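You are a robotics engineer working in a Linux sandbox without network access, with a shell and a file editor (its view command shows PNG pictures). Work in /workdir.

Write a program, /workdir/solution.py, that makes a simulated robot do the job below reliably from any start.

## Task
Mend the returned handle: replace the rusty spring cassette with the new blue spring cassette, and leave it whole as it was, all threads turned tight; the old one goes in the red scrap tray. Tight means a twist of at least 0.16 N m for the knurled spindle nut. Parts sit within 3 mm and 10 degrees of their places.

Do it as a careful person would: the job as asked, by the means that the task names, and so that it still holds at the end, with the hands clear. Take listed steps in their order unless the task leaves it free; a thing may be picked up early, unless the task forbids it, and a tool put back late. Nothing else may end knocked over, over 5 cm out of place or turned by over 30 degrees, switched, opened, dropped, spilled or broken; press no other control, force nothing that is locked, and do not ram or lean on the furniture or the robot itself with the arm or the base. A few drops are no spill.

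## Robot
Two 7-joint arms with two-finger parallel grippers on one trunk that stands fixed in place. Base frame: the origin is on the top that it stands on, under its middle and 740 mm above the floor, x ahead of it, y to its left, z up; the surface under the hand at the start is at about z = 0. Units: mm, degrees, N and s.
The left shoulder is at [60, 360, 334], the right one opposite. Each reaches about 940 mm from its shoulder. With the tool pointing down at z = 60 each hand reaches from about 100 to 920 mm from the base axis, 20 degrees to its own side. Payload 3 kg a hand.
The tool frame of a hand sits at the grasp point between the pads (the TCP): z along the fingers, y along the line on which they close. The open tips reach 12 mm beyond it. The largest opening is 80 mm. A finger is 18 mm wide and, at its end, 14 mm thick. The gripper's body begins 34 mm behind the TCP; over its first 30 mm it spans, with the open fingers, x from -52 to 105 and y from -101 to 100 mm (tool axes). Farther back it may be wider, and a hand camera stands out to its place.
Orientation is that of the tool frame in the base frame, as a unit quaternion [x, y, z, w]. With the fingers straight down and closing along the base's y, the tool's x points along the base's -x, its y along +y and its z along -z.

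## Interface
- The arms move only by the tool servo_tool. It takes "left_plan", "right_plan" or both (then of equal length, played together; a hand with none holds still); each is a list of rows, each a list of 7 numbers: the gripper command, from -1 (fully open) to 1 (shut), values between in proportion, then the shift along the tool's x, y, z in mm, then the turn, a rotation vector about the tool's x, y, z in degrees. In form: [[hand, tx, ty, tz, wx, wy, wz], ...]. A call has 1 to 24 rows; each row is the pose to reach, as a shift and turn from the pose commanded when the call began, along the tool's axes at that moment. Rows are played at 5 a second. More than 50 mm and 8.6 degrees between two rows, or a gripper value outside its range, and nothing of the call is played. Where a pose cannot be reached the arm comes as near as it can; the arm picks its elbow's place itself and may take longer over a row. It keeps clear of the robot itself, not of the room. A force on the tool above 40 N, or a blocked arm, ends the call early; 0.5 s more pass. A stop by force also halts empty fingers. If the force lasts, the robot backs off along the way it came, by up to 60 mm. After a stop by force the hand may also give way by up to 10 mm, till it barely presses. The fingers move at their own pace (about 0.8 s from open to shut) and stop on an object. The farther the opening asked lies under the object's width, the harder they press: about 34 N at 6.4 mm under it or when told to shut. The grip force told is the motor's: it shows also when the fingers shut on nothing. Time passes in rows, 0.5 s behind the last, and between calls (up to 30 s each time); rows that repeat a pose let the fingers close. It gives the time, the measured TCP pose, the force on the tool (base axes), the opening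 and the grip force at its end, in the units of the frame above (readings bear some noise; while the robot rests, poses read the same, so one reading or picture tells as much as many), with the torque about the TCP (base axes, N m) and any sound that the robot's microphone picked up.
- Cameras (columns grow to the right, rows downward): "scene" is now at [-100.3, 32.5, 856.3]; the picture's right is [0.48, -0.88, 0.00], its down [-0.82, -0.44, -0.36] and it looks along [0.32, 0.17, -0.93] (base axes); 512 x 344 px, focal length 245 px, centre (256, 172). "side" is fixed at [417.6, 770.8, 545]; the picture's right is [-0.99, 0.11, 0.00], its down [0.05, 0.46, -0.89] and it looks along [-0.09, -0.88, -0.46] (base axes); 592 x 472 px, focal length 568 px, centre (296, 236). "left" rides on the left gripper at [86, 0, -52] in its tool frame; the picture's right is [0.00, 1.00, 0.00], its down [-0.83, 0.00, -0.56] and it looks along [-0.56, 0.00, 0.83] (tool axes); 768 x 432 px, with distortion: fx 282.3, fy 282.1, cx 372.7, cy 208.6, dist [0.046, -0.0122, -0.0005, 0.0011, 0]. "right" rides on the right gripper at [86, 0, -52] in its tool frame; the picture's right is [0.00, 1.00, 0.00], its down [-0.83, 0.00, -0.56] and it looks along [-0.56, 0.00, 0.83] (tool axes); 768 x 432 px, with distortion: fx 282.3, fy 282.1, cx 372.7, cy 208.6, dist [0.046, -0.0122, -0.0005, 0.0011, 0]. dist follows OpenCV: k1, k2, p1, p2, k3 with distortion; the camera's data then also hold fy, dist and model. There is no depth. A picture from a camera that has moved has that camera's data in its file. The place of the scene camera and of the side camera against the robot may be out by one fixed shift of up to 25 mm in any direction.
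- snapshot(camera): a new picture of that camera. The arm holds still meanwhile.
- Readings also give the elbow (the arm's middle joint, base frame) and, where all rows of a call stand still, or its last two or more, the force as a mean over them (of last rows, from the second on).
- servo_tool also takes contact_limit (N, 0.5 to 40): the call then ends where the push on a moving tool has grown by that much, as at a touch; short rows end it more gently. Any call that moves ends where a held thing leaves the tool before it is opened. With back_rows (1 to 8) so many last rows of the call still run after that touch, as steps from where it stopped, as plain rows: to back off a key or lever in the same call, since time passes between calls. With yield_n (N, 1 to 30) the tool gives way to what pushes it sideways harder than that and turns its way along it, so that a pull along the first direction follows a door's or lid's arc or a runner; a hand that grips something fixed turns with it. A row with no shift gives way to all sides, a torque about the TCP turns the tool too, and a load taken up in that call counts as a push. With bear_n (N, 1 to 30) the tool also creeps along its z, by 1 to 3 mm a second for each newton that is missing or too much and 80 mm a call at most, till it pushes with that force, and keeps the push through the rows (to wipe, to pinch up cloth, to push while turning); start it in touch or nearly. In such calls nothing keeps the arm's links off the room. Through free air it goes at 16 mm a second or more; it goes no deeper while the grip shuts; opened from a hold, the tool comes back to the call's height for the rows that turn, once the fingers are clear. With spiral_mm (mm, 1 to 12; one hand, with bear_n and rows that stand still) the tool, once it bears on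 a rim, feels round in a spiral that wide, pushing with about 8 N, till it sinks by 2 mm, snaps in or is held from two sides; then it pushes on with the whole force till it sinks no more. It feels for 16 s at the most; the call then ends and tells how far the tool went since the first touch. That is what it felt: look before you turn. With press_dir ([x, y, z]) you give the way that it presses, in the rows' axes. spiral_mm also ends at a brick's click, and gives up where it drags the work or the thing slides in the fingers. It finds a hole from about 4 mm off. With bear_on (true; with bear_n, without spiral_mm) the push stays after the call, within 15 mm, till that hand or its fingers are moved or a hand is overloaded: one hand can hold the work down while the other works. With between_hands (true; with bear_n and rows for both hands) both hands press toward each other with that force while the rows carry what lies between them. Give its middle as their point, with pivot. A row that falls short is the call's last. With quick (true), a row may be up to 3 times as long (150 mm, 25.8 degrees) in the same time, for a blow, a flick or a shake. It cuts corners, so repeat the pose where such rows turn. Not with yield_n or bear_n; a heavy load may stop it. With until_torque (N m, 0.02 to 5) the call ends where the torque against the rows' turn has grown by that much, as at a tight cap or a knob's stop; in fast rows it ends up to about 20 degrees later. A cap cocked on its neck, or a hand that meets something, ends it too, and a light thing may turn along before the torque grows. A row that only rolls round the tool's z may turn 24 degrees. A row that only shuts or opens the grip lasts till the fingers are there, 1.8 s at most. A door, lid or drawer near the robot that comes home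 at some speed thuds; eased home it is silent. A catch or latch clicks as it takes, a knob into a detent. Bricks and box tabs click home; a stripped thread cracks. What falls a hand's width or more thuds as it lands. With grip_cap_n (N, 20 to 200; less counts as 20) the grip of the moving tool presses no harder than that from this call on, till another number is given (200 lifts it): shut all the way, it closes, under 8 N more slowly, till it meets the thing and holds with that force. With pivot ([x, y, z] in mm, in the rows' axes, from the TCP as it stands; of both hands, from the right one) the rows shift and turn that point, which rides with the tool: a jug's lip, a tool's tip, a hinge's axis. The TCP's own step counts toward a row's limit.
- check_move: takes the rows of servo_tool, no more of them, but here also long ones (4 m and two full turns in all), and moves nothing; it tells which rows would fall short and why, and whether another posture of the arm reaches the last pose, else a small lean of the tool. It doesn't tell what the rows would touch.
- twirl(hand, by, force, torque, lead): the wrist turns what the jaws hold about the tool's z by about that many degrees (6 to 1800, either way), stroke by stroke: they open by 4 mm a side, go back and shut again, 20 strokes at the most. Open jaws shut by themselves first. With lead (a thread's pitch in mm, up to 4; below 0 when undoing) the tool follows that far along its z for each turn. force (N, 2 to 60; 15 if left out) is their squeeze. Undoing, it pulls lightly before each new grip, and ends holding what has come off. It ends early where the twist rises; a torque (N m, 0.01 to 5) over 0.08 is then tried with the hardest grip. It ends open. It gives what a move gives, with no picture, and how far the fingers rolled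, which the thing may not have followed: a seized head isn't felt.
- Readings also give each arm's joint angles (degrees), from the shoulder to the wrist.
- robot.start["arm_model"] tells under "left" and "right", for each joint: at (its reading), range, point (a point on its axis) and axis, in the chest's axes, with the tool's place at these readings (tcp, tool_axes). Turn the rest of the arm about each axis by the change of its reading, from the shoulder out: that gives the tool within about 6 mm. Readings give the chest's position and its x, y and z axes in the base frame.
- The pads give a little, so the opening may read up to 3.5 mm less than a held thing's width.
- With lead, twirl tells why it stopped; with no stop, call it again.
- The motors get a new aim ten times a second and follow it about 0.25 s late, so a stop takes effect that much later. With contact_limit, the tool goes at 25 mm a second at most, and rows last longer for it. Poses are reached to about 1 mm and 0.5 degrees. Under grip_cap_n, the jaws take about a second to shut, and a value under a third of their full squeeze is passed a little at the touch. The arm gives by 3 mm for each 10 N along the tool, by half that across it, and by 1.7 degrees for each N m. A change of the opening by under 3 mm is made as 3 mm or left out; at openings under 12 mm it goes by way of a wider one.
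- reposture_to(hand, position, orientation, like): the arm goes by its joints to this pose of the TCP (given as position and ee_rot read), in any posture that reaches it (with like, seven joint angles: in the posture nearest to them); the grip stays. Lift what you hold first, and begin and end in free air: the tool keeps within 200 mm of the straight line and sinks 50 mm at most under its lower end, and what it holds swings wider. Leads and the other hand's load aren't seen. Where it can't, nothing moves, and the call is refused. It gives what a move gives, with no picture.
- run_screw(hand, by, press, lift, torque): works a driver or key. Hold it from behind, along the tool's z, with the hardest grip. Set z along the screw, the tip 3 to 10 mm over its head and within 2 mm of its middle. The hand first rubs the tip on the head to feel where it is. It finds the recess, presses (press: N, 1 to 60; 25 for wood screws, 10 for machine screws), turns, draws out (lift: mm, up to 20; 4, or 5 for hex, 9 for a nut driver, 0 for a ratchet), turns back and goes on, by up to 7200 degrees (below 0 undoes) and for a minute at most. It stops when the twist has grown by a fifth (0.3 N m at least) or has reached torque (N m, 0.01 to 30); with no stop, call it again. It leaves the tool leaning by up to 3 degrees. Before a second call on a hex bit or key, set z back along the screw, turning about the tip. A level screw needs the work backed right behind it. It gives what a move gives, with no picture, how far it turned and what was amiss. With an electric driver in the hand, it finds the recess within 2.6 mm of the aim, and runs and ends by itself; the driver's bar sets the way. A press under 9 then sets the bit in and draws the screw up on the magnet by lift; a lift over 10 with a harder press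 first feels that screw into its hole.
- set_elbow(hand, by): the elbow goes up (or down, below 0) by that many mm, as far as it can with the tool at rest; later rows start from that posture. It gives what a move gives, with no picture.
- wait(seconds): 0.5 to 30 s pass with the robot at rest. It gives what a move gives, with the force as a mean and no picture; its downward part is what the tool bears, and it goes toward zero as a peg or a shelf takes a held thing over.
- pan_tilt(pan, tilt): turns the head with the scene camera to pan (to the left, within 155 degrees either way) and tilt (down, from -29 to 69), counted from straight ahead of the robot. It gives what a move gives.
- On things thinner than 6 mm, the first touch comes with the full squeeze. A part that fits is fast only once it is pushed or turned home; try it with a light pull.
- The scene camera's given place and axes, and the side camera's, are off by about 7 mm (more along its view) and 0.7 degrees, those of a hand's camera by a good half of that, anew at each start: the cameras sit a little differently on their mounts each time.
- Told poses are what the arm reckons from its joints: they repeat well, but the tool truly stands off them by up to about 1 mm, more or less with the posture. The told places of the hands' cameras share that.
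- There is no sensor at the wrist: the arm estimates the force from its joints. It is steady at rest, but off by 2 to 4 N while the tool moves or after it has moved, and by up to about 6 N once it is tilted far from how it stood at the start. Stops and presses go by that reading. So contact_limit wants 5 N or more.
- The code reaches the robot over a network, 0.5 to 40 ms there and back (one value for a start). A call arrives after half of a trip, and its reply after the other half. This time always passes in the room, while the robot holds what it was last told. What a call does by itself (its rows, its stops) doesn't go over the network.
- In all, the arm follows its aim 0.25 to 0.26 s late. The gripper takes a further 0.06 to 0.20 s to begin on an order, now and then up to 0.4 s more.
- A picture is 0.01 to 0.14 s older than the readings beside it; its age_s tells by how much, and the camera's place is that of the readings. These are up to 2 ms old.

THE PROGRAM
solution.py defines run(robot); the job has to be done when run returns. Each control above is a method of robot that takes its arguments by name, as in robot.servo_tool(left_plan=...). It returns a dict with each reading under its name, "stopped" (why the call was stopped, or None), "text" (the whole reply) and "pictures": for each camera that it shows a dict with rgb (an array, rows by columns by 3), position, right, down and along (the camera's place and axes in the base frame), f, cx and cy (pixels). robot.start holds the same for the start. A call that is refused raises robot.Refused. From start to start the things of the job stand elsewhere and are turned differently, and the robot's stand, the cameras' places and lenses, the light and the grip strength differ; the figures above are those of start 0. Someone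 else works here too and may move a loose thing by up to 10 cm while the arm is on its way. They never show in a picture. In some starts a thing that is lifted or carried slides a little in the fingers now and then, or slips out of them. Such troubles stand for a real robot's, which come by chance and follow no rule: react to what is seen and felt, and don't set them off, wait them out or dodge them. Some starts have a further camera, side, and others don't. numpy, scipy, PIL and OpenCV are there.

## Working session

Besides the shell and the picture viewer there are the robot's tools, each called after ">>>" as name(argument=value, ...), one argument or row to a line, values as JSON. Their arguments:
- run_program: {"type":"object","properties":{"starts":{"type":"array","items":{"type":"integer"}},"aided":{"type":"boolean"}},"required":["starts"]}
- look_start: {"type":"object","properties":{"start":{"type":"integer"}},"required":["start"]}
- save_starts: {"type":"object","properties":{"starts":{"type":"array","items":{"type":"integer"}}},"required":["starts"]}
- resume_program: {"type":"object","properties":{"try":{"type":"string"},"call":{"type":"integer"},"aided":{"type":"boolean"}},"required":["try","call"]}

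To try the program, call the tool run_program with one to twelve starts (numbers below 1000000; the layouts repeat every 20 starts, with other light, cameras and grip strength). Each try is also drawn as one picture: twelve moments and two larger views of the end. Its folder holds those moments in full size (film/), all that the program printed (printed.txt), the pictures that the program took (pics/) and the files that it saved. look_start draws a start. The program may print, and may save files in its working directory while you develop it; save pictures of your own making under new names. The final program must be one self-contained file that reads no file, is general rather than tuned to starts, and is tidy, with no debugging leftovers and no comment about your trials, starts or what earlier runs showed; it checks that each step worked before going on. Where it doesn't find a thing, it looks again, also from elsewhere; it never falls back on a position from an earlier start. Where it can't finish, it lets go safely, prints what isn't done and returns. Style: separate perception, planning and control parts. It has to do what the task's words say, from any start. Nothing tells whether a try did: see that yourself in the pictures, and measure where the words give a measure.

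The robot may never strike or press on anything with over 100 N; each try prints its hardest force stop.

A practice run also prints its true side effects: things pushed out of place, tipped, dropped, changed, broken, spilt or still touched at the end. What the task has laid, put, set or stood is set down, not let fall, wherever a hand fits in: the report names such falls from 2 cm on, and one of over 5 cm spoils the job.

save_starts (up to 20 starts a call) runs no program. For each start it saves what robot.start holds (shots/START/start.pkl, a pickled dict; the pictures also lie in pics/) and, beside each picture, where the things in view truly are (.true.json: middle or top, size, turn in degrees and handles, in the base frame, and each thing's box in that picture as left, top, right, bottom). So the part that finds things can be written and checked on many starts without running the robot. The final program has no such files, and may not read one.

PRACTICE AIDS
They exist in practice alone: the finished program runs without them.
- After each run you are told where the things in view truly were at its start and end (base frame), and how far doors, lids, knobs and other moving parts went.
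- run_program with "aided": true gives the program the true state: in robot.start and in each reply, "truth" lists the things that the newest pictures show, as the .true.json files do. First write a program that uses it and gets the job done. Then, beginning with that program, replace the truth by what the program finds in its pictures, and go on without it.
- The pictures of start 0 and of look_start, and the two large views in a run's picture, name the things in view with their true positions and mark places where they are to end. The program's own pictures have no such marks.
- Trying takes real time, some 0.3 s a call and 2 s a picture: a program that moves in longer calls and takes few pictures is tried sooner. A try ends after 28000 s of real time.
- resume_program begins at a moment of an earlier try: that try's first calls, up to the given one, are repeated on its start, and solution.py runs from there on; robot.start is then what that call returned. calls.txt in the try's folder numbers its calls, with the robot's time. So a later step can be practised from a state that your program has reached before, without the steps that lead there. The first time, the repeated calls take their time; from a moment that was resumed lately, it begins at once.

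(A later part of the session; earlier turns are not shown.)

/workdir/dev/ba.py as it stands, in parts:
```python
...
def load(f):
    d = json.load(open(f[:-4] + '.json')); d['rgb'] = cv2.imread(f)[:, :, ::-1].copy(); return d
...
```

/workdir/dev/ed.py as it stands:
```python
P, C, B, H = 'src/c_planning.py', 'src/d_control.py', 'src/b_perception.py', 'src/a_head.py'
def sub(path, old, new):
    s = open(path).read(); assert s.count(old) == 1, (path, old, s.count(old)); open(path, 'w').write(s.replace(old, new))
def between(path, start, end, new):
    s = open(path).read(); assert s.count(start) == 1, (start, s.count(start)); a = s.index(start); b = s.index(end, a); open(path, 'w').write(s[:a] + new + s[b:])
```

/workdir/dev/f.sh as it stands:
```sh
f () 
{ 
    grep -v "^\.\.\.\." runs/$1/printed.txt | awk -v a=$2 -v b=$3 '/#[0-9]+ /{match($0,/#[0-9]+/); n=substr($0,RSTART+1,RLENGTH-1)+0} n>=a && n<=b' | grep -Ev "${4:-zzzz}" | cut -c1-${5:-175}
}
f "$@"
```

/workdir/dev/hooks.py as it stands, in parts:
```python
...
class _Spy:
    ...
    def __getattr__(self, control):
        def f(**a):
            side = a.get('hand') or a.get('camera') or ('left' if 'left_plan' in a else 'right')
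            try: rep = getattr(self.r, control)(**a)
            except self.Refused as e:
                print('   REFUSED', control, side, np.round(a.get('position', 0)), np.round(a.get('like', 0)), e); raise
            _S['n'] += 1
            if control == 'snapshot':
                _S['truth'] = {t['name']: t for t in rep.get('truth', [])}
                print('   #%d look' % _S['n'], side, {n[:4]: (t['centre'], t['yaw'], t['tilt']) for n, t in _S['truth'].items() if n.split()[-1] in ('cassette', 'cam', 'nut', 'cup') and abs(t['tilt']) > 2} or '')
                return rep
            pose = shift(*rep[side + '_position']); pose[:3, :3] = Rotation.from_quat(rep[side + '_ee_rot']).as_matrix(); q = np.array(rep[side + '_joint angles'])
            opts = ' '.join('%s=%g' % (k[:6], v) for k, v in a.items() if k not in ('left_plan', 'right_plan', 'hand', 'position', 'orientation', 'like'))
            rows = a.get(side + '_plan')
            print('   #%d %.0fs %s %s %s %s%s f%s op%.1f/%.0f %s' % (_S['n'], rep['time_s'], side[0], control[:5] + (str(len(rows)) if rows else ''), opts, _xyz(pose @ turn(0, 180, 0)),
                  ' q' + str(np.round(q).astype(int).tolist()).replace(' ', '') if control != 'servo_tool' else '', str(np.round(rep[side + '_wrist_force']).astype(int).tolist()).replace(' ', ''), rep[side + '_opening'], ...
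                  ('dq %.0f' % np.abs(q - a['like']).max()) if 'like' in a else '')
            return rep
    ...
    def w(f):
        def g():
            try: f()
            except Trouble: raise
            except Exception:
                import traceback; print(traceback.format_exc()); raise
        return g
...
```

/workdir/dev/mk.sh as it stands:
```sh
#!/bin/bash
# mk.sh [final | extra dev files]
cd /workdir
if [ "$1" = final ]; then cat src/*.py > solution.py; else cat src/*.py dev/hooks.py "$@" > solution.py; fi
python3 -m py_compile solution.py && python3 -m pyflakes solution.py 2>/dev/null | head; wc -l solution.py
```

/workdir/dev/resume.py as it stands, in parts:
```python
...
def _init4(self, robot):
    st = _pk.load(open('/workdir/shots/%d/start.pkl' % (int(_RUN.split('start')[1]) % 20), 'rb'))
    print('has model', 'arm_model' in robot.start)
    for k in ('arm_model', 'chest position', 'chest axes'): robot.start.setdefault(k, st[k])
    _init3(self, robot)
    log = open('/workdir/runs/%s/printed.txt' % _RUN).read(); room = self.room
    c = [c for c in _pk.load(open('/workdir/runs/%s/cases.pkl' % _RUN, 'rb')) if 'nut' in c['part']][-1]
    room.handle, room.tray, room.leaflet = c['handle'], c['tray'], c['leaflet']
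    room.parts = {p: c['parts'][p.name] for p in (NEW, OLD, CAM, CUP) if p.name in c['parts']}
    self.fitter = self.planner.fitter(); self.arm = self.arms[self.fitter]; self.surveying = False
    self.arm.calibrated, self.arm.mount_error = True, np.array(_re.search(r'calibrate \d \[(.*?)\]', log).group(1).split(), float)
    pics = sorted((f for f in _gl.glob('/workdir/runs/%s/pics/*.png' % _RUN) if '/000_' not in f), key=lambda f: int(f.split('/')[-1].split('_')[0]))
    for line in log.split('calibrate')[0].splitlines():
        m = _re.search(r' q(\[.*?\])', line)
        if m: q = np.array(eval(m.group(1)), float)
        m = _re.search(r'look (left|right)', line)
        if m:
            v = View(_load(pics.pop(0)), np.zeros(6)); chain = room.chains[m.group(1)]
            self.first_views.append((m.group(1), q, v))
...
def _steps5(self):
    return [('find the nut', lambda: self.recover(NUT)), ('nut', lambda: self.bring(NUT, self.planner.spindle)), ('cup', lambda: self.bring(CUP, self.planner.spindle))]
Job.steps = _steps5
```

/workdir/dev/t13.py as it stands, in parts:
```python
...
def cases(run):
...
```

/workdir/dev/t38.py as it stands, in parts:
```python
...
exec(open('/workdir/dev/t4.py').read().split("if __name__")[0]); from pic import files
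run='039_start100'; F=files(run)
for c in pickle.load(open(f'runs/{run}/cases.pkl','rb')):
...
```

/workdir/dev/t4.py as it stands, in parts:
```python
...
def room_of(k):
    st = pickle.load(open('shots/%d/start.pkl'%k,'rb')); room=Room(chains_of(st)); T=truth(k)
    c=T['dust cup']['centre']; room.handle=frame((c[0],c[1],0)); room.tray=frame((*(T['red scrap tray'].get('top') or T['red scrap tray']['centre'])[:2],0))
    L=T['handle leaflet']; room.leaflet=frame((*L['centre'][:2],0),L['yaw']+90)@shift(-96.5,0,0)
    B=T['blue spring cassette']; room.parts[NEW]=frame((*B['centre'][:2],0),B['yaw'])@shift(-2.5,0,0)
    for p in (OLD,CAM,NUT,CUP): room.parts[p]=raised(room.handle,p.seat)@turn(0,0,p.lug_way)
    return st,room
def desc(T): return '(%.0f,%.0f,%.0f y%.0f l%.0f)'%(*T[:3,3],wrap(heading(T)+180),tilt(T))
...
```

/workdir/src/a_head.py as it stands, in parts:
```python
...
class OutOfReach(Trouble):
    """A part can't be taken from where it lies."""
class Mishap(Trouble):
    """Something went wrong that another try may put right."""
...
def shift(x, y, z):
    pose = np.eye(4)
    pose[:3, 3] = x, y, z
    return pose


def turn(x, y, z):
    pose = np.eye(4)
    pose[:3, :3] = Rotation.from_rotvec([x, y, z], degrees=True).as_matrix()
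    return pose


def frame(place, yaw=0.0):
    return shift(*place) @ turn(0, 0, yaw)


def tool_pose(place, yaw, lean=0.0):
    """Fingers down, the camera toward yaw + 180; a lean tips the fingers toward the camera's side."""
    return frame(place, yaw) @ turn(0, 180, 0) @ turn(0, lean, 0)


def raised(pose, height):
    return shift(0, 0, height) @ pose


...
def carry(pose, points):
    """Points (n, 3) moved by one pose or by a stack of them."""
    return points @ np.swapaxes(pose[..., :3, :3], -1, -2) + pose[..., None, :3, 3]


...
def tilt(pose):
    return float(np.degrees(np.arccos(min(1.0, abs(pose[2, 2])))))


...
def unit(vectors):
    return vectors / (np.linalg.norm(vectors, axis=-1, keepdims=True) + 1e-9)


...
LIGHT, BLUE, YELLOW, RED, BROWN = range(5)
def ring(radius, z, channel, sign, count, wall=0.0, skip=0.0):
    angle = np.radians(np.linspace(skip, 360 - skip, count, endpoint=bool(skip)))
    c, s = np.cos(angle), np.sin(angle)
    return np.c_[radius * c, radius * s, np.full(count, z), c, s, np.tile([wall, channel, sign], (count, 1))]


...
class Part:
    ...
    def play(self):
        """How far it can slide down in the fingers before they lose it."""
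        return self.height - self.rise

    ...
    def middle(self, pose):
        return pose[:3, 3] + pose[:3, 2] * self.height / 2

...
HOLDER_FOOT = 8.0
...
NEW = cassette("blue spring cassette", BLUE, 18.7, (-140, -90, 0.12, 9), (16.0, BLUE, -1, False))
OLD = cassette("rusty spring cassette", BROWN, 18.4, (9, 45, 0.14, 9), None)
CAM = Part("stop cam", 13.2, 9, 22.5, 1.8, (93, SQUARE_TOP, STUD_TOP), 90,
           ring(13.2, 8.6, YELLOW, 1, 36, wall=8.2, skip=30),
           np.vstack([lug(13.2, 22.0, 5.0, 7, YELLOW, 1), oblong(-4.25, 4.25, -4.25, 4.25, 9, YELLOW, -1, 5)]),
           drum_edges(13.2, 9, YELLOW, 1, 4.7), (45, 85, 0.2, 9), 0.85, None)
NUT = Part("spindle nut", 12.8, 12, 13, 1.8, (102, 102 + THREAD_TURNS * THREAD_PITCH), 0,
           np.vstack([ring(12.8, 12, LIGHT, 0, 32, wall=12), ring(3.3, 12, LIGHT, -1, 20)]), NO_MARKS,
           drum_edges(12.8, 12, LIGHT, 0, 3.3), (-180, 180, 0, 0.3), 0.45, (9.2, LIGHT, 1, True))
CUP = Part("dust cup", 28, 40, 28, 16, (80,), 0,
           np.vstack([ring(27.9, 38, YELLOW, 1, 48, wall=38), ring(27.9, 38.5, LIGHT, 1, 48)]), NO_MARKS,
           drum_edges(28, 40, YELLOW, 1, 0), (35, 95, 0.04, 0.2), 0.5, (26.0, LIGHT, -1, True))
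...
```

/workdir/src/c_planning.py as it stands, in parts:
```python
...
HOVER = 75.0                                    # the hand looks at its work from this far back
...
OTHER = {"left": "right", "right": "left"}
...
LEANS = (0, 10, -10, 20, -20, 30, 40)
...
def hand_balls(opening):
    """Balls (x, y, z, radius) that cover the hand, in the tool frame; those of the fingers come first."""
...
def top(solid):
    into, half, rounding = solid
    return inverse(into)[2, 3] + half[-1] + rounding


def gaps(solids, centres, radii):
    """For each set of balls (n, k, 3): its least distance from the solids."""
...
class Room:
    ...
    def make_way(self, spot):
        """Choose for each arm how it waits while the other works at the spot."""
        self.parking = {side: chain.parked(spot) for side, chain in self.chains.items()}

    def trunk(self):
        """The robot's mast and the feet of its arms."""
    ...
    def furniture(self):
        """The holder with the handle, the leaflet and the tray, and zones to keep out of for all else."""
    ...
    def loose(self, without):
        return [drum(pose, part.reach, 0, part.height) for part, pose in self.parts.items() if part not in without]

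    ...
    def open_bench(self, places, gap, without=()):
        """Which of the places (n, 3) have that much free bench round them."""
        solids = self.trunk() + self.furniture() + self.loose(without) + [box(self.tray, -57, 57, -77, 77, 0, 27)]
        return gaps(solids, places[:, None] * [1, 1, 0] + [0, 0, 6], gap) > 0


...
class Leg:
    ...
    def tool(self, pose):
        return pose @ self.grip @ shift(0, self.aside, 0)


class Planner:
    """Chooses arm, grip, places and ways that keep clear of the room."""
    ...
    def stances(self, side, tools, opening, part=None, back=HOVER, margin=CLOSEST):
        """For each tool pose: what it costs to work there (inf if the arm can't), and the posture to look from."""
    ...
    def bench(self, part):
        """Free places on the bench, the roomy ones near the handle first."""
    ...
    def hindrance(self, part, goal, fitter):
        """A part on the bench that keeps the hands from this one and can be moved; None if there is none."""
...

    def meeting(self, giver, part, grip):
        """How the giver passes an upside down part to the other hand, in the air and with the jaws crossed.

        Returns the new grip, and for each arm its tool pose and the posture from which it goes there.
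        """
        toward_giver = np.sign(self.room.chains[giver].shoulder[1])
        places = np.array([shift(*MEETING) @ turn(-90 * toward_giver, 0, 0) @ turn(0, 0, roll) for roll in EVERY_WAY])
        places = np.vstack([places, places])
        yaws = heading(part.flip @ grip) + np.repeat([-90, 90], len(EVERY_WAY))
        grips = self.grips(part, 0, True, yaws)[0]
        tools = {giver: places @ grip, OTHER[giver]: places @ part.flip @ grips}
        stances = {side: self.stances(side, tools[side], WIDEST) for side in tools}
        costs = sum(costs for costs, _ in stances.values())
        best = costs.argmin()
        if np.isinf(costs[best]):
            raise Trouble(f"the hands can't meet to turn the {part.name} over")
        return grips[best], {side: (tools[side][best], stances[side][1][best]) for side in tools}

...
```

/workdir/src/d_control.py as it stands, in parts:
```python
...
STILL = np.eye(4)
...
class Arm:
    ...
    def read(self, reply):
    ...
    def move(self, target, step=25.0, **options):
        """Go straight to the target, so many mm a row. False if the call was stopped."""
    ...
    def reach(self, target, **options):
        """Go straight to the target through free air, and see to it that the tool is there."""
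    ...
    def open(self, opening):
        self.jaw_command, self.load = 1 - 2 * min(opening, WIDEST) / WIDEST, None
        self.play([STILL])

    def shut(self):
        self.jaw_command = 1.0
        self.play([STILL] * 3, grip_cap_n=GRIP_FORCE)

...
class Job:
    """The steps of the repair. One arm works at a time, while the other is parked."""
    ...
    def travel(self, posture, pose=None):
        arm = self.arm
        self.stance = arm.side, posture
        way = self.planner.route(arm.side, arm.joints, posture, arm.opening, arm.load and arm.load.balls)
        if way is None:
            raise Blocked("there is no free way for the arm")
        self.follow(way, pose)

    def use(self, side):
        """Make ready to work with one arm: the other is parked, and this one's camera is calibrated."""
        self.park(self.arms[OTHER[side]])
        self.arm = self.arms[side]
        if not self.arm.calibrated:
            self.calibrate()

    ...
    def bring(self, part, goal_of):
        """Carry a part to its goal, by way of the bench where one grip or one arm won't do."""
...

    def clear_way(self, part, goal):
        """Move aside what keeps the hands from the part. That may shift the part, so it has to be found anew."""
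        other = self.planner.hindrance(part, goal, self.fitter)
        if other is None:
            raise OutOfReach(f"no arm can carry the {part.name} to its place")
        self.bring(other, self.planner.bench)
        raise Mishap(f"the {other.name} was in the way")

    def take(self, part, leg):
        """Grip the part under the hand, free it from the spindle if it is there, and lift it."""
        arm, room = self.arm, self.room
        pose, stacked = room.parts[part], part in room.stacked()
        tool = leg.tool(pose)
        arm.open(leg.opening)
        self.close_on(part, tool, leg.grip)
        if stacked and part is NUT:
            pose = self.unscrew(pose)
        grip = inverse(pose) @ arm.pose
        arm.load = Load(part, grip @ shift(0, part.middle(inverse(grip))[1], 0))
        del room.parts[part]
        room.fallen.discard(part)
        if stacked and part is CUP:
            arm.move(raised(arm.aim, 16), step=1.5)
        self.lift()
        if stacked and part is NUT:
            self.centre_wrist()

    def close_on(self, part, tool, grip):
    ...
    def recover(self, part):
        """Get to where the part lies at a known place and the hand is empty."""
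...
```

```bash
cd /workdir && python3 - <<'EOF'
exec(open('dev/ed.py').read())
sub(P,'''    def meeting(self, giver, part, grip):''','''    def raking(self, part):
        """How shut finger tips, pressed on a flat part, draw it out to where the jaws fit round it.

        Returns the arm, its tool pose, the posture from which it goes there, and the way; None if they can't.
        """
        room, pose, best, least = self.room, self.room.parts[part], None, np.inf
        tools = np.array([tool_pose(pose[:3, 3] + [0, 0, part.height], yaw, lean) @ shift(9 * np.sign(lean), 0, -12)
                          for yaw in EVERY_WAY for lean in LEANS])
        grips = np.vstack([self.grips(part, lean, True)[0] for lean in LEANS])
        solids = [solid for solid in room.trunk() + room.furniture() + room.loose([part])
                  if top(solid) > pose[2, 3] + 2]
        ways = np.array([(turn(0, 0, yaw) @ shift(length, 0, 0))[:3, 3] for length in (35, 70) for yaw in EVERY_WAY[::2]])
        for way in ways[room.open_bench(pose[:3, 3] + ways, part.reach, [part])]:
            path = part.middle(pose) + np.outer(np.linspace(0, 1, 6), way)
            clear = gaps(solids, path[:, None], part.radius)
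            if tilt(pose) > 1 or pose[2, 3] > HOLDER_FOOT + 2 or clear.min() < min(clear[0], 0):
                continue
            end = raised(shift(*way), -pose[2, 3])
            onward = min(self.stances(side, end @ pose @ grips, part.opening, part)[0].min() for side in OTHER)
            for side in OTHER if onward < least else ():
                costs, postures = self.stances(side, tools, 0, part)
                costs += onward + sum(self.stances(side, move @ tools, 0, part)[0] for move in (shift(*way / 2), end))
                if costs.min() < least:
                    best, least = (side, tools[costs.argmin()], postures[costs.argmin()], way), costs.min()
        return best

    def meeting(self, giver, part, grip):''')
between(C,'''    def clear_way(self, part, goal):''','''    def take(self, part, leg):''','''    def clear_way(self, part, goal):
        """Move aside what keeps the hands from the part, or draw the part out. Then it has to be found anew."""
        other = self.planner.hindrance(part, goal, self.fitter)
        if other is not None:
            self.bring(other, self.planner.bench)
            raise Mishap(f"the {other.name} was in the way")
        raking = self.planner.raking(part)
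        if raking is None:
            raise OutOfReach(f"no arm can carry the {part.name} to its place")
        self.rake(part, *raking)
        raise Mishap("it had to be drawn out of a tight place")

    def rake(self, part, side, tool, posture, way):
        """Press the shut finger tips on the part, and draw it along the way."""
        self.use(side)
        arm, into_tool = self.arm, tool[:3, :3].T
        arm.shut()
        self.travel(posture, tool @ shift(0, 0, -HOVER))
        arm.reach(raised(tool, 2) @ shift(0, 0, -12))
        arm.reach(raised(tool, 4))
        arm.move(raised(tool, -3), step=1.5, contact_limit=6)
        steps = [shift(*into_tool @ way * share) for share in np.linspace(0, 1, 20)]
        arm.play([STILL] * 4 + steps, bear_n=8, press_dir=(-into_tool[:, 2]).tolist())
        self.room.parts[part] = shift(*way) @ self.room.parts[part]
        arm.reach(arm.aim @ shift(0, 0, -HOVER))

''')
EOF
cat > dev/t57.py <<'EOF'
import sys; sys.path.insert(0,'/workdir/dev')
exec(open('/workdir/dev/t4.py').read().split("if __name__")[0])
PARTS={p.name:p for p in (NEW,OLD,CAM,NUT,CUP)}
st,room=room_of(12); c=pickle.load(open('runs/043_start132/cases.pkl','rb'))[-1]
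room.handle,room.tray,room.leaflet=c['handle'],c['tray'],c['leaflet']; room.parts={PARTS[n]:q for n,q in c['parts'].items()}
room.parts[NUT]=frame((248.5,42.5,8)); P=Planner(room); room.make_way(np.array([248,42,8.]))
t=time.time(); r=P.raking(NUT); print(r and (r[0],desc(r[1]),r[2].round(),r[3].round()),time.time()-t)
st,room=room_of(0); P=Planner(room); room.parts.pop(CUP); room.parts[NEW]=frame((-54,-110,0),37); room.make_way(np.array([-54,-110,0.]))
t=time.time(); r=P.raking(NEW); print(r and (r[0],desc(r[1]),r[2].round(),r[3].round()),time.time()-t)
EOF
python3 dev/t57.py
```

```text
None 9.223176717758179
('left', '(-55,-110,28 y-150 l40)', array([152.,  44., -40., 107.,   3.,  71., -40.]), array([-61., -35.,   0.])) 31.330676555633545
```

```bash
cd /workdir && cat >> dev/t57.py <<'EOF'
EOF
python3 - <<'EOF'
src=open('/workdir/dev/t57.py').read().split("t=time.time()")[0]; exec(src)
pose=room.parts[NUT]; part=NUT
names=['trunk']*len(room.trunk())+['foot','plate','knob','stud','c1','c1t','c2','c2t','z1','z2','z3','leaf','leafb','t','t','t','t']+['loose']*9
solids=room.trunk()+room.furniture()+room.loose([NUT]); B=hand_balls(0)
for off in (0,4,7):
  for lean in (20,25,30,35,40):
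    tools=np.array([tool_pose(pose[:3, 3] + [0, 0, part.height], yaw, lean) @ shift(9 * np.sign(lean), 0, -12) for yaw in np.arange(0,360,5)])
    tools[:, :3, 3] -= unit(tools[:, :3, 2] * [1, 1, 0]) * off
    G=np.array([[gaps([s],carry(tools,b[:,:3]),b[:,3]) for s in solids] for b in (B[:16],B[16:])]); G[0,len(room.trunk())]=99
    g=G.min((0,1)); i=g.argmax(); w=np.unravel_index(G[:,:,i].argmin(),G.shape[:2])
    print(off,lean,'best gap %.1f'%g[i],desc(tools[i]),['fingers','body'][w[0]],names[w[1]],[[P.stances(s,(shift(-d,0,-8*(d>20))@tools[i])[None],0,NUT)[0].round(1)[0] for d in (0,17,35)] for s in OTHER])
print([ (d,[min(P.stances(s,shift(-d,0,-8)@pose@np.vstack([P.grips(part, lean, True)[0] for lean in LEANS]),part.opening,part)[0]) for s in OTHER]) for d in (25,35)])
EOF
```

```text
0 20 best gap -8.5 (253,44,34 y-165 l20) body plate [[np.float64(inf), np.float64(inf), np.float64(inf)], [np.float64(inf), np.float64(inf), np.float64(inf)]]
0 25 best gap -7.3 (252,43,35 y-175 l25) body c2t [[np.float64(inf), np.float64(3.0), np.float64(2.8)], [np.float64(inf), np.float64(1.7), np.float64(1.4)]]
0 30 best gap -1.8 (250,43,35 y-175 l30) body c2t [[np.float64(inf), np.float64(1.5), np.float64(1.2)], [np.float64(inf), np.float64(0.5), np.float64(0.0)]]
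0 35 best gap 1.3 (249,43,35 y-175 l35) fingers plate [[np.float64(inf), np.float64(1.1), np.float64(1.0)], [np.float64(inf), np.float64(0.3), np.float64(0.3)]]
0 40 best gap 3.0 (248,42,35 y-180 l40) fingers plate [[np.float64(inf), np.float64(1.2), np.float64(6.4)], [np.float64(inf), np.float64(0.2), np.float64(5.4)]]
4 20 best gap -8.2 (249,43,34 y-170 l20) body plate [[np.float64(inf), np.float64(6.5), np.float64(6.7)], [np.float64(inf), np.float64(5.2), np.float64(5.2)]]
4 25 best gap -3.4 (248,42,35 y-175 l25) body c2t [[np.float64(inf), np.float64(1.7), np.float64(2.9)], [np.float64(inf), np.float64(0.3), np.float64(1.4)]]
4 30 best gap 2.2 (246,42,35 y-175 l30) body c2t [[np.float64(inf), np.float64(1.1), np.float64(1.2)], [np.float64(inf), np.float64(0.0), np.float64(0.0)]]
4 35 best gap 5.3 (245,42,35 y-175 l35) fingers plate [[np.float64(5.2), np.float64(0.8), np.float64(2.4)], [np.float64(4.6), np.float64(0.0), np.float64(1.6)]]
4 40 best gap 7.0 (244,42,35 y-180 l40) fingers plate [[np.float64(4.2), np.float64(1.1), np.float64(inf)], [np.float64(3.3), np.float64(0.0), np.float64(inf)]]
7 20 best gap -6.1 (246,42,34 y-175 l20) body c2t [[np.float64(inf), np.float64(2.9), np.float64(7.1)], [np.float64(inf), np.float64(1.1), np.float64(5.2)]]
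7 25 best gap -0.5 (245,42,35 y-175 l25) body c2t [[np.float64(inf), np.float64(1.4), np.float64(2.9)], [np.float64(inf), np.float64(0.0), np.float64(1.4)]]
7 30 best gap 5.2 (243,42,35 y-175 l30) body c2t [[np.float64(5.6), np.float64(1.1), np.float64(1.2)], [np.float64(4.7), np.float64(0.0), np.float64(0.0)]]
7 35 best gap 8.2 (242,42,35 y-175 l35) fingers plate [[np.float64(3.0), np.float64(0.8), np.float64(4.2)], [np.float64(2.4), np.float64(0.0), np.float64(3.4)]]
7 40 best gap 9.8 (241,42,35 y-180 l40) fingers c2 [[np.float64(2.5), np.float64(1.2), np.float64(inf)], [np.float64(1.5), np.float64(0.0), np.float64(inf)]]
[(25, [np.float64(6.855071289516292), np.float64(4.728407081184546)]), (35, [np.float64(5.518082740293694), np.float64(2.4523846858296343)])]
```

```bash
cd /workdir && python3 - <<'EOF'
exec(open('dev/ed.py').read())
between(P,'''    def raking(self, part):''','''    def meeting(self, giver''','''    def rake_ways(self, part):
        """The free ways along which a flat part can slide to the open bench."""
        room, pose = self.room, self.room.parts[part]
        ways = np.vstack([ring(length, 0, LIGHT, 0, 12)[:, :3] for length in (35, 70)])
        solids = [solid for solid in room.trunk() + room.furniture() + room.loose([part]) if top(solid) > pose[2, 3] + 2]
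        clear = np.array([gaps(solids, part.middle(pose) + share * ways[:, None], part.radius)
                          for share in np.linspace(0, 1, 6)])
        return ways[(clear.min(0) >= np.minimum(clear[0], 0)) & room.open_bench(pose[:3, 3] + ways, part.reach, [part])]

    def raking(self, part):
        """How shut finger tips, pressed on a part that lies flat and low, draw it to where the jaws fit round it.

        Returns the arm, its tool pose, the posture from which it goes there, and the way; None if they can't.
        """
        pose, best, least = self.room.parts[part], None, np.inf
        if tilt(pose) > 1 or pose[2, 3] > HOLDER_FOOT + 2:
            return None
        tools = np.array([frame(pose[:3, 3], yaw) @ tool_pose((part.radius / 3, 0, part.height), 0, lean)
                          @ shift(9 * np.sign(lean), 0, -12) for yaw in EVERY_WAY for lean in range(0, 46, 5)])
        grips = np.vstack([self.grips(part, lean, True)[0] for lean in LEANS])
        starts = {side: self.stances(side, tools, 0, part) for side in OTHER}
        for way, (side, (costs, postures)) in itertools.product(self.rake_ways(part), starts.items()):
            usable, end = np.flatnonzero(costs < least), raised(shift(*way), -pose[2, 3])
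            if len(usable):
                costs = costs[usable] + sum(self.stances(side, move @ tools[usable], 0, part)[0]
                                            for move in (shift(*way / 2), end))
                cost = costs.min() + self.stances(side, end @ pose @ grips, part.opening, part)[0].min()
                if cost < least:
                    best, least = (side, tools[usable[costs.argmin()]], postures[usable[costs.argmin()]], way), cost
        return best

''')
EOF
python3 dev/t57.py
python3 - <<'EOF'
s=open('/workdir/dev/resume.py').read().replace('@RUN@','043_start132')
s=s.replace("return [('find the nut', lambda: self.recover(NUT)), (","self.room.parts[NUT] = frame((248.5, 42.5, 8)); self.first_views = []\n    return [(")
open('/workdir/dev/r1.py','w').write(s)
EOF
dev/mk.sh dev/r1.py
```

```text
('right', '(243,42,35 y-180 l40)', array([104.,  13., -23., 148., -71.,  37., -34.]), array([-35.,  61.,   0.])) 3.6253437995910645
('right', '(-61,-114,28 y-150 l45)', array([152.,   5.,  -6., 162., -54.,  52., -16.]), array([-61., -35.,   0.])) 10.553810596466064
2143 solution.py
```

```bash
cd /workdir && python3 - <<'EOF'
exec(open('dev/ed.py').read())
sub(P,"""                cost = costs.min() + self.stances(side, end @ pose @ grips, part.opening, part)[0].min()
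""","""                onward = self.stances(side, end @ pose @ grips, part.opening, part)[0].min()
                cost = costs.min() + onward + np.linalg.norm(way) / 20
""")
EOF
python3 dev/t57.py; dev/mk.sh dev/r1.py
```

```text
('right', '(243,42,35 y-180 l40)', array([104.,  13., -23., 148., -71.,  37., -34.]), array([-35.,  61.,   0.])) 3.4744293689727783
('right', '(-61,-114,28 y-150 l45)', array([152.,   5.,  -6., 162., -54.,  52., -16.]), array([-61., -35.,   0.])) 10.525305986404419
2144 solution.py
```

>>> resume_program(
  try="043_start132",
  call=219,
  aided=true,
)

```text
start 132: the program ran to its end; ended at 634 s after 28 calls; force stops 0; side effects: none; picture: runs/044_start132/film.png
truly, at the start (base frame, mm): blue spring cassette middle [396.0, 30.0, 7.0], turned 148.0 degrees; dust cup middle [300.0, -20.0, 100.0], turned -90.0 degrees; red scrap tray top [290.0, 260.0, 4.0], turned -90.0 degrees; handle leaflet middle [576.0, -1.0, 133.0], turned -80.0 degrees; returns carton middle [620.0, 410.0, 65.0], turned -88.0 degrees; foam block middle [870.0, 340.0, 130.0]
truly, at the end (base frame, mm): blue spring cassette middle [300.0, -22.0, 87.0], turned -90.0 degrees; stop cam middle [300.0, -16.0, 98.0], turned -90.0 degrees; knurled spindle nut middle [237.0, 52.0, 11.0], turned -61.0 degrees; dust cup middle [140.0, -80.0, 20.0], turned -90.0 degrees; rusty spring cassette middle [307.0, 258.0, 11.0], turned -1.0 degrees; red scrap tray top [290.0, 260.0, 4.0], turned -90.0 degrees
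................................................................................................................................................................................................................................................................................................................................................................................................................................................................................................................................................................................................................................................................................................................................................................................................................................................................................................................................................................................................................................................................................................................................................................................................................................................................................................................................................................................................................................................................................................................................................................................................................................................................................................................................................................................................................................................................................................................................................................................................................................................................................................................................................................................................................................................................................................................................................................................................................................................................................................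...................................................................................................
```

```bash
cd /workdir && dev/f.sh 044_start132 0 60 zzzz 200
```

```text
has model True
  leg spindle n None 8.6s
  leg spindle n None 8.6s
   #1 584s l repos  (237.4 30.5 149.9 y44.7 t4.8) q[53,-9,9,161,13,26,95] f[-2,0,-1] op80.0/0  dq 0
   #2 586s l repos  (465.3 153.1 230.6 y44.8 t9.8) q[48,-9,-24,146,9,40,64] f[-3,-1,-1] op80.0/0  dq 1
   #3 588s l repos  (563.3 456.3 301.2 y46.5 t11.9) q[42,-9,-55,130,5,52,31] f[1,0,-1] op80.0/0  dq 2
   #4 590s l repos  (412.4 786.4 355.8 y49.9 t10.2) q[41,-10,-91,115,0,66,0] f[0,-1,-1] op80.0/0 T0.15  dq 1
   #5 592s r repos  (560.1 -318.2 286.3 y52.4 t13.5) q[58,-8,-49,132,-24,54,-29] f[-1,-1,0] op80.0/0  dq 1
   #6 595s r repos  (266.9 18.3 191.9 y165.0 t29.9) q[74,-5,-6,149,-48,43,-59] f[1,0,0] op80.0/0  dq 2
   #7 look right 
   #8 599s r repos  (270.2 16.2 182.6 y60.1 t14.6) q[67,-4,-3,148,-24,40,23] f[1,-1,1] op80.0/0  dq 0
   #9 601s r repos  (286.5 22.0 181.1 y-45.2 t0.1) q[60,-3,-1,148,0,35,104] f[1,-1,1] op80.0/0  dq 1
   #10 look right 
   #11 605s r repos  (290.5 -5.2 181.6 y59.8 t0.2) q[62,-6,-5,152,-1,35,-2] f[0,1,1] op80.0/0  dq 5
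   #12 look right 
   #13 608s r repos  (315.9 5.2 181.3 y164.9 t0.3) q[63,-2,-8,147,-1,36,-110] f[-1,-1,1] op80.0/0  dq 8
   #14 look right 
   #15 611s r repos  (303.6 27.1 181.3 y-105.0 t0.2) q[64,-1,-6,145,0,36,-197] f[2,-1,0] op80.0/0  dq 6
   #16 look right 
  calibrate 5 [ 1.63 -4.61 -2.62 -0.11  0.02 -0.26] (299.1 -20.0 0.0 y-0.1 t0.0) -> (300.5 -20.3 0.0 y0.4 t0.0) share 0.93
   #17 613s r servo3 grip_c=40 (303.7 27.2 181.2 y-105.0 t0.2) f[2,-1,0] op0.0/30  
   #18 616s r repos  (245.5 31.2 128.1 y-143.0 t21.8) q[79,6,-10,146,-36,37,-115] f[0,1,1] op0.0/29  dq 5
   #19 618s r repos  (195.1 42.2 92.3 y-179.7 t40.1) q[100,12,-20,148,-71,38,-34] f[0,0,1] op0.0/30  dq 4
   #20 619s r servo3  (236.1 42.2 45.8 y179.9 t40.0) f[-1,1,1] op0.0/29  
   #21 620s r servo1  (243.2 42.1 38.7 y179.9 t40.0) f[0,0,1] op0.0/30  
   #22 621s r servo5 contac=6 (243.1 42.1 37.4 y179.9 t40.0) f[0,0,2] op0.0/29 row4 TOUCH 
Stopped: must be real number, not list. Not done: nut; cup.
   #24 628s r servo1  (208.1 102.6 20.6 y179.9 t40.0) f[1,-2,1] op0.0/29 T0.15  
   #25 629s r servo4  (160.3 102.9 78.6 y179.9 t40.0) f[-1,0,-1] op0.0/30 T-0.15  
   #26 630s r servo3  (195.0 42.0 94.3 y180.0 t40.0) f[-1,2,0] op0.0/30 T-0.20  
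   #27 632s r repos  (573.8 -288.4 259.0 y52.5 t28.1) q[66,1,-51,131,-36,52,-17] f[1,0,-1] op0.0/30  dq 2
   #28 634s r repos  (410.8 -788.5 355.4 y-50.2 t10.2) q[41,-10,-91,115,0,66,0] f[0,0,1] op0.0/30  dq 1
```

```bash
cd /workdir && sed -i "s/'orientation', 'like'))/'orientation', 'like', 'press_dir'))/" dev/hooks.py && python3 - <<'EOF'
src=open('/workdir/dev/t57.py').read().split("t=time.time()")[0]; exec(src)
pose=room.parts[NUT]; part=NUT
print(P.rake_ways(NUT).round())
grips=np.vstack([P.grips(part, lean, True)[0] for lean in LEANS])
for w in P.rake_ways(NUT): print(w.round(),[P.stances(s,raised(shift(*w),-8)@pose@grips,part.opening,part)[0].min().round(1) for s in OTHER])
EOF
dev/mk.sh dev/r1.py
```

```text
[[-30.  17.   0.]
 [-35.   0.   0.]
 [-30. -18.   0.]
 [-35.  61.   0.]
 [-61.  35.   0.]
 [-70.   0.   0.]
 [-61. -35.   0.]]
[-30.  17.   0.] [np.float64(5.0), np.float64(3.1)]
[-35.   0.   0.] [np.float64(5.5), np.float64(2.5)]
[-30. -18.   0.] [np.float64(inf), np.float64(inf)]
[-35.  61.   0.] [np.float64(3.8), np.float64(1.0)]
[-61.  35.   0.] [np.float64(7.9), np.float64(0.0)]
[-70.   0.   0.] [np.float64(2.0), np.float64(0.5)]
[-61. -35.   0.] [np.float64(3.2), np.float64(4.1)]
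2144 solution.py
```

>>> resume_program(
  try="043_start132",
  call=219,
  aided=true,
)

```text
start 132: the program ran to its end; ended at 1139 s after 175 calls; force stops 0; side effects: none; picture: runs/045_start132/film.png
truly, at the start (base frame, mm): blue spring cassette middle [396.0, 30.0, 7.0], turned 148.0 degrees; dust cup middle [300.0, -20.0, 100.0], turned -90.0 degrees; red scrap tray top [290.0, 260.0, 4.0], turned -90.0 degrees; handle leaflet middle [576.0, -1.0, 133.0], turned -80.0 degrees; returns carton middle [620.0, 410.0, 65.0], turned -88.0 degrees; foam block middle [870.0, 340.0, 130.0]
truly, at the end (base frame, mm): blue spring cassette middle [300.0, -22.0, 87.0], turned -90.0 degrees; stop cam middle [300.0, -16.0, 98.0], turned -90.0 degrees; dust cup middle [300.0, -20.0, 100.0], turned -75.0 degrees; rusty spring cassette middle [307.0, 258.0, 11.0], turned -1.0 degrees; red scrap tray top [290.0, 260.0, 4.0], turned -90.0 degrees
...............................................................................................................................................................................................................................................................................................................................................................................................................................................................................................................................................................................................................................................................................................................................................................................................................................................................................................................................................................................................................................................................................................................................................................................................................................................................................................................................................................................................................................................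....................................................................................................................................................................................................................................................................................................................................................................................................................................................................................................................................................................................................................................................................................................................................................................................................................................................................................................................................................................................................................................................................................................................................................
```

```bash
cd /workdir && dev/f.sh 045_start132 17 180 "repos|servo[0-9]+  \(|look (left|right) $" 200
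```

```text
   #17 614s r servo3 grip_c=40 (303.8 27.4 181.2 y-105.0 t0.3) f[1,0,0] op0.0/29  
   #22 622s r servo5 contac=6 (243.7 42.4 37.3 y-179.9 t40.0) f[-1,-1,2] op0.0/30 row3 TOUCH 
   #23 627s r servo24 bear_n=8 (208.5 103.4 17.7 y-179.9 t40.0) f[1,-2,0] op0.0/29  
The spindle nut: it had to be drawn out of a tight place. Trying again.
   #27 look right {'knur': ([237.0, 53.0, 11.0], -65.0, 41)}
   #30 look right {'knur': ([237.0, 53.0, 11.0], -65.0, 41)}
  spindle spindle n (299.1 -20.0 102.0 y-0.1 t0.0) dz 0.0 share 0.11 TRUE [237.0, 53.0, 11.0] y-65.0 t41
  spindle spindle n (299.1 -20.0 102.0 y-0.1 t0.0) dz 0.0 share 0.24 TRUE [237.0, 53.0, 11.0] y-65.0 t41
  fallen spindle n 2 0.71 (236 52 9) t7 b-178 | 0.57 (245 40 23) t23 b-123 | 0.52 (246 12 18) t16 b-169 TRUE [237.0, 53.0, 11.0] y-65.0 t41
   #32 look right {'knur': ([237.0, 53.0, 11.0], -65.0, 41)}
   #34 look right {'knur': ([237.0, 53.0, 11.0], -65.0, 41)}
   #36 look right {'knur': ([237.0, 53.0, 11.0], -65.0, 41)}
  find spindle n 12 (231.7 52.9 0.0 y0.0 t0.0) share 0.54 TRUE [237.0, 53.0, 11.0] y-65.0 t41
  find spindle n 12 (233.2 54.6 0.0 y0.0 t0.0) share 0.46 TRUE [237.0, 53.0, 11.0] y-65.0 t41
  find spindle n 12 (235.2 51.8 0.0 y0.0 t0.0) share 0.63 TRUE [237.0, 53.0, 11.0] y-65.0 t41
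  INSPECT spindle n 3 0.57 (235 52 6) t0 b0 | 0.57 (235 52 6) t0 b0 TRUE [237.0, 53.0, 11.0] y-65.0 t41
  find spindle n 3 (235.9 52.3 0.0 y0.0 t0.0) share 0.46 TRUE [237.0, 53.0, 11.0] y-65.0 t41
  find spindle n 3 (233.2 54.6 0.0 y0.0 t0.0) share 0.48 TRUE [237.0, 53.0, 11.0] y-65.0 t41
  find spindle n 3 (235.2 51.8 0.0 y0.0 t0.0) share 0.60 TRUE [237.0, 53.0, 11.0] y-65.0 t41
  leg spindle n ('left', '(229.4 52.2 17.5 y180.0 t40.0)', 'aside 0', 'relay', 'cost 13.4') 4.6s
   #45 685s l servo8 contac=10 (230.1 52.1 17.1 y179.9 t40.2) f[-2,-1,2] op46.0/0  
   #46 687s l servo3 grip_c=40 (230.1 52.1 17.1 y179.9 t40.2) f[-2,-1,2] op25.0/38  
   #52 700s l servo17 contac=6 (142.6 155.8 17.4 y-60.0 t40.1) f[-2,-1,1] op25.0/38 row17 TOUCH 
  find spindle n 12 (137.7 166.1 0.0 y120.0 t0.0) share 0.77 TRUE [137.0, 166.0, 6.0] y59.0 t0
  leg spindle n ('right', '(137.7 166.1 13.8 y120.0 t0.0)', 'aside 0', 'relay', 'cost 2.9') 6.6s
  find spindle n 12 (137.9 166.2 0.0 y120.0 t0.0) share 0.81 TRUE [137.0, 166.0, 6.0] y59.0 t0
   #67 728s r servo9 contac=10 (137.9 166.6 14.2 y119.9 t0.3) f[1,0,2] op45.2/0 T0.17  
   #68 730s r servo3 grip_c=40 (138.0 166.7 14.2 y119.9 t0.3) f[1,0,2] op25.2/38 T0.18  
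The spindle nut: it has slipped out of the fingers. Trying again.
   #73 look right {'knur': ([106.0, 138.0, 13.0], 124.0, 90)}
   #75 look right {'knur': ([106.0, 138.0, 13.0], 124.0, 90)}
  spindle spindle n (299.1 -20.0 102.0 y-0.1 t0.0) dz 0.0 share 0.09 TRUE [106.0, 138.0, 13.0] y124.0 t90
  spindle spindle n (299.1 -20.0 102.0 y-0.1 t0.0) dz 0.0 share 0.00 TRUE [106.0, 138.0, 13.0] y124.0 t90
  fallen spindle n 2 0.54 (105 138 13) t82 b-143 | 0.52 (330 85 97) t47 b153 | 0.46 (306 97 93) t43 b-174 TRUE [106.0, 138.0, 13.0] y124.0 t90
   #77 look right {'knur': ([106.0, 138.0, 13.0], 124.0, 90)}
   #79 look right {'knur': ([106.0, 138.0, 13.0], 124.0, 90)}
   #81 look right {'knur': ([106.0, 138.0, 13.0], 124.0, 90)}
  find spindle n 12 (104.3 139.2 0.0 y0.0 t0.0) share 0.48 TRUE [106.0, 138.0, 13.0] y124.0 t90
  find spindle n 12 (99.6 146.6 0.0 y0.0 t0.0) share 0.44 TRUE [106.0, 138.0, 13.0] y124.0 t90
  find spindle n 12 (111.9 143.0 0.0 y0.0 t0.0) share 0.40 TRUE [106.0, 138.0, 13.0] y124.0 t90
  INSPECT spindle n 3 0.59 (106 138 13) t90 b33 | 0.37 (113 141 13) t11 b68 TRUE [106.0, 138.0, 13.0] y124.0 t90
  leg spindle n ('right', '(106.9 138.6 18.7 y-147.2 t10.0)', 'aside 0', 'righting, to tilt 40', 'cost 4.7') 5.8s
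   #85 774s r servo8 contac=10 (106.5 139.0 18.2 y-147.1 t9.8) f[0,0,1] op42.8/0 T0.20  
   #86 776s r servo3 grip_c=40 (106.5 138.9 18.2 y-147.1 t9.8) f[0,0,1] op24.6/38 T0.18  
   #89 786s r servo17 contac=6 (103.3 121.9 15.4 y30.4 t40.3) f[0,-1,3] op24.6/38 T0.29  
  spindle spindle n (299.1 -20.0 102.0 y-0.1 t0.0) dz 0.0 share 0.18 TRUE [106.0, 124.0, 6.0] y-128.0 t0
  spindle spindle n (299.1 -20.0 102.0 y-0.1 t0.0) dz 0.0 share 0.00 TRUE [106.0, 124.0, 6.0] y-128.0 t0
  fallen spindle n 2 0.87 (106 124 6) t0 b0 | 0.57 (243 52 13) t90 b90 | 0.57 (243 52 13) t90 b91 TRUE [106.0, 124.0, 6.0] y-128.0 t0
  find spindle n 12 (106.3 123.4 0.0 y0.0 t0.0) share 0.94 TRUE [106.0, 124.0, 6.0] y-128.0 t0
  find spindle n 12 (105.9 123.3 0.0 y0.0 t0.0) share 0.83 TRUE [106.0, 124.0, 6.0] y-128.0 t0
  find spindle n 12 (105.7 123.1 0.0 y0.0 t0.0) share 0.71 TRUE [106.0, 124.0, 6.0] y-128.0 t0
  leg spindle n ('right', '(107.8 123.9 15.2 y15.0 t10.0)', 'aside 0', 'relay', 'cost 3.4') 7.4s
  find spindle n 12 (105.8 123.4 0.0 y0.0 t0.0) share 0.88 TRUE [106.0, 124.0, 6.0] y-128.0 t0
   #107 832s r servo8 contac=10 (107.4 123.8 15.2 y15.0 t10.1) f[2,0,2] op45.6/0  
   #108 833s r servo3 grip_c=40 (107.3 123.8 15.1 y15.0 t10.1) f[2,0,2] op24.8/38  
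   #114 844s r servo17 contac=6 (421.2 -238.6 15.3 y14.9 t10.1) f[1,-1,1] op24.8/38 T0.17 row17 TOUCH 
  find spindle n 12 (419.9 -239.3 0.0 y0.0 t0.0) share 0.92 TRUE [419.0, -239.0, 6.0] y-128.0 t0
  leg spindle n ('left', '(419.9 -239.3 13.8 y0.0 t0.0)', 'aside 0', 'direct', 'cost 0.0') 0.1s
  find spindle n 12 (418.8 -239.4 0.0 y0.0 t0.0) share 0.67 TRUE [419.0, -239.0, 6.0] y-128.0 t0
   #130 867s l servo9 contac=10 (419.0 -238.7 13.4 y-0.1 t0.0) f[-2,0,0] op46.0/0  
   #131 868s l servo3 grip_c=40 (419.0 -238.7 13.4 y-0.1 t0.0) f[-2,0,0] op24.8/38  
   #135 877s l servo14 contac=6 (299.6 -20.5 121.7 y-45.2 t0.1) f[0,0,0] op24.6/38 row14 TOUCH 
   #136 881s l servo2 bear_n=6 spiral=4 (299.6 -20.5 121.7 y-45.2 t0.5) f[0,0,0] op24.6/38 the left: [0.0, 0.0, 0.0] | row2 SANK 
   #137 922s l twirl by=720 force=15 lead=1 (299.1 -19.9 120.3 y134.4 t0.7) q[18,9,38,148,-12,25,-160] f[-2,-2,0] op38.8/0 fingers rolled: 720.0 | strokes: 5 
   #139 973s l twirl by=720 force=15 lead=1 (299.2 -20.1 118.5 y134.1 t0.3) q[4,12,50,147,-21,27,-153] f[-2,2,0] op38.8/0 fingers rolled: 720.0 | strokes: 5 
   #141 1024s l twirl by=720 force=15 lead=1 (299.3 -20.1 117.2 y133.5 t0.5) q[1,13,53,147,-25,27,-151] f[-2,0,0] op38.8/0 fingers rolled: 720.0 | strokes: 5 
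   #143 1094s l twirl by=720 force=15 lead=1 (299.0 -20.5 117.5 y-125.8 t0.4) q[16,10,40,147,-15,26,-57] f[0,0,-1] op38.8/0 fingers rolled: 441.0 | strokes: 8 | stopped: it turns too hard, or the stro
   #146 1099s l servo3 grip_c=40 (299.2 -20.2 115.5 y-84.0 t0.0) f[2,1,1] op24.6/38 T-0.13  
   #147 1100s l servo6 until_=0.25 (299.2 -20.3 115.4 y-88.4 t0.0) f[-2,0,1] op24.6/38 T-0.21 row2 the torque grew by the amount asked 
   #150 1103s l servo3 grip_c=40 (299.2 -20.2 115.3 y-84.0 t0.0) f[-2,2,2] op24.6/38  
   #151 1104s l servo6 until_=0.25 (299.2 -20.2 115.3 y-89.2 t0.0) f[-1,0,1] op24.4/38 row3 the torque grew by the amount asked 
  spindle spindle n (299.1 -20.0 102.0 y-0.1 t0.0) dz 0.0 share 0.97 TRUE [300.0, -20.0, 108.0] y-164.0 t0
Done: nut
  leg dust cup ('left', '(139.9 -80.4 28.0 y-75.0 t0.0)', 'aside 0', 'direct', 'cost 0.0') 0.1s
  find dust cup 12 (139.5 -80.3 0.0 y0.0 t0.0) share 0.77 TRUE [140.0, -80.0, 20.0] y-90.0 t0
   #161 1115s l servo8 contac=10 (139.4 -80.9 27.9 y-75.0 t0.2) f[0,-1,1] op75.6/0  
   #162 1117s l servo3 grip_c=40 (139.4 -80.9 27.8 y-75.0 t0.2) f[0,-1,1] op55.6/38  
   #166 1126s l servo24 contac=8 (299.5 -20.7 120.4 y-60.3 t0.1) f[-2,2,0] op55.6/38  
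   #167 1128s l servo7 contac=8 (299.6 -20.9 109.2 y-60.3 t0.0) f[-2,1,1] op55.6/37 row7 TOUCH 
   #168 1130s l servo10 bear_n=30 (299.6 -20.8 107.7 y-60.4 t0.3) f[-7,12,30] op55.4/38 heard: snap 
  spindle dust cup (299.1 -20.0 80.0 y-0.1 t0.0) dz 0.0 share 0.71 TRUE [300.0, -20.0, 100.0] y-75.0 t0
Done: cup
```

```bash
cd /workdir && tail -12 runs/039_start100/calls.txt | cut -c1-60; grep -v "^\.\.\." runs/039_start100/printed.txt | tail -22 | cut -c1-170
python3 - <<'EOF'
s=open('/workdir/dev/resume.py').read().replace('@RUN@','039_start100')
s=s.replace("if 'nut' in c['part']","if 'blue' in c['part']").replace("(NEW, OLD, CAM, CUP)","(NUT, OLD, CAM, CUP)")
s=s[:s.index("    return [('find the nut'")]+"    self.first_views = []; self.room.parts[NEW] = frame((-54, -110, 0), 37) @ shift(-2.5, 0, 0)\n    return _steps6(self)[5:]\n_steps6 = Job.steps\nJob.steps = _steps5\n"
open('/workdir/dev/r1.py','w').write(s)
EOF
dev/mk.sh dev/r1.py
```

```text
319 710.0 s reposture_to
320 710.0 s snapshot
321 712.0 s reposture_to
322 713.7 s reposture_to
323 715.7 s reposture_to
324 717.8 s reposture_to
325 719.0 s reposture_to
326 719.0 s snapshot
327 723.2 s servo_tool
328 726.5 s servo_tool
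329 727.2 s servo_tool
330 728.0 s servo_tool
   #314 702s r repos  (314.3 -656.7 388.0 y-50.6 t0.3) q[-50,-30,1,140,1,70,1] f[0,0,1] op57.5/0  dq 1
   #315 703s r repos  (443.3 -435.3 388.3 y28.6 t0.0) q[-10,-30,-1,140,0,70,-39] f[0,1,0] op57.5/0  dq 1
   #316 705s r repos  (407.0 -181.4 388.0 y107.8 t0.4) q[27,-30,0,140,0,70,-80] f[0,-1,1] op57.5/0  dq 0
   #317 707s r repos  (221.4 -4.9 388.4 y-173.6 t0.3) q[65,-30,0,140,0,70,-121] f[1,0,1] op57.5/0  dq 1
   #318 708s r repos  (312.4 146.7 311.9 y-161.4 t18.6) q[71,-2,-5,129,-18,40,-122] f[0,0,0] op57.5/0  dq 5
   #319 710s r repos  (310.5 269.9 189.2 y-135.1 t34.2) q[84,26,-18,117,-40,9,-118] f[0,0,-1] op57.5/0  dq 4
   #320 look right 
  fallen blue spri 1  TRUE [-54.0, -110.0, 7.0] y37.0 t0
   #321 712s r repos  (310.5 269.2 400.1 y-135.0 t34.1) q[74,7,-5,111,-24,34,-138] f[1,0,0] op57.5/0  dq 1
   #322 714s r repos  (223.3 -6.0 388.4 y-176.8 t0.1) q[65,-30,0,140,0,70,-118] f[1,1,0] op57.5/0  dq 0
   #323 716s r repos  (256.0 272.8 433.6 y-132.9 t17.6) q[63,9,13,96,-14,60,-146] f[1,0,0] op57.5/0 T-0.15  dq 3
   #324 718s r repos  (329.1 459.1 400.1 y-105.1 t33.9) q[55,49,32,52,-27,50,-174] f[2,0,1] op57.5/0  dq 1
   #325 719s r repos  (328.8 459.5 189.7 y-105.2 t34.2) q[54,59,26,66,-34,27,-167] f[0,1,0] op57.5/0  dq 1
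   #326 look right 
  fallen blue spri 1  TRUE [-54.0, -110.0, 7.0] y37.0 t0
  leg blue spri None 3.3s
Stopped: no arm can carry the blue spring cassette to its place. Not done: fit the blue cassette; fit the stop cam; fit the nut and turn it tight; press on the dust cup.
   #327 723s r servo1  (329.6 459.4 188.9 y-105.2 t34.1) f[0,1,0] op57.5/0  
   REFUSED reposture_to right [205. 300. 343.] [  67.   14.   13.  103.  -17.   49. -167.] it found no way there; nothing moved
   #328 726s r servo3  (289.7 439.6 228.8 y-102.1 t29.8) f[2,2,-1] op57.5/0 right hand out of reach, approached as far as the arm can: row 3 (row 3: the arm would meet th
   #329 727s r servo1  (289.7 439.9 229.2 y-102.2 t29.7) f[1,1,0] op57.5/0 right hand out of reach, approached as far as the arm can: row 1 (row 1: the arm would meet the
   #330 728s r servo1  (289.7 439.9 229.1 y-102.2 t29.7) f[1,1,0] op57.5/0 right hand out of reach, approached as far as the arm can: row 1 (row 1: the arm would meet the
2145 solution.py
```

>>> resume_program(
  try="039_start100",
  call=317,
  aided=true,
)

```text
start 100: the program ran to its end; ended at 1194 s after 156 calls; force stops 0; side effects: none; picture: runs/046_start100/film.png
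truly, at the start (base frame, mm): blue spring cassette middle [23.0, -157.0, 7.0], turned 40.0 degrees; dust cup middle [200.0, -70.0, 100.0], turned -90.0 degrees; red scrap tray top [190.0, 210.0, 4.0], turned -90.0 degrees; handle leaflet middle [484.0, -49.0, 133.0], turned -87.0 degrees; foam block middle [770.0, 290.0, 130.0]; returns carton middle [520.0, 360.0, 65.0], turned -88.0 degrees; test bin middle [520.0, -550.0, 38.0], turned -93.0 degrees; foam block middle [870.0, 290.0, 130.0]; open lock box middle [900.0, -30.0, 155.0], turned 90.0 degrees
truly, at the end (base frame, mm): dust cup middle [200.0, -70.0, 100.0], turned -75.0 degrees; rusty spring cassette middle [183.0, 212.0, 11.0], turned 150.0 degrees; red scrap tray top [190.0, 210.0, 4.0], turned -90.0 degrees
..............................................................................................................................................................................................................................................................................................................................................................................................................................................................................................................................................................................................................................................................................................................................................................................................................................................................................................................................................................................................................................................................................................................................................................................................................................................................................................................................................................................................................................................................................................................................................................................................................................................................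.....................................................................................................................................................................................................................................................................................................................................................................................................................................................................................................................................................................................................................................................................................................................................................................................................................................................................................................................................
```

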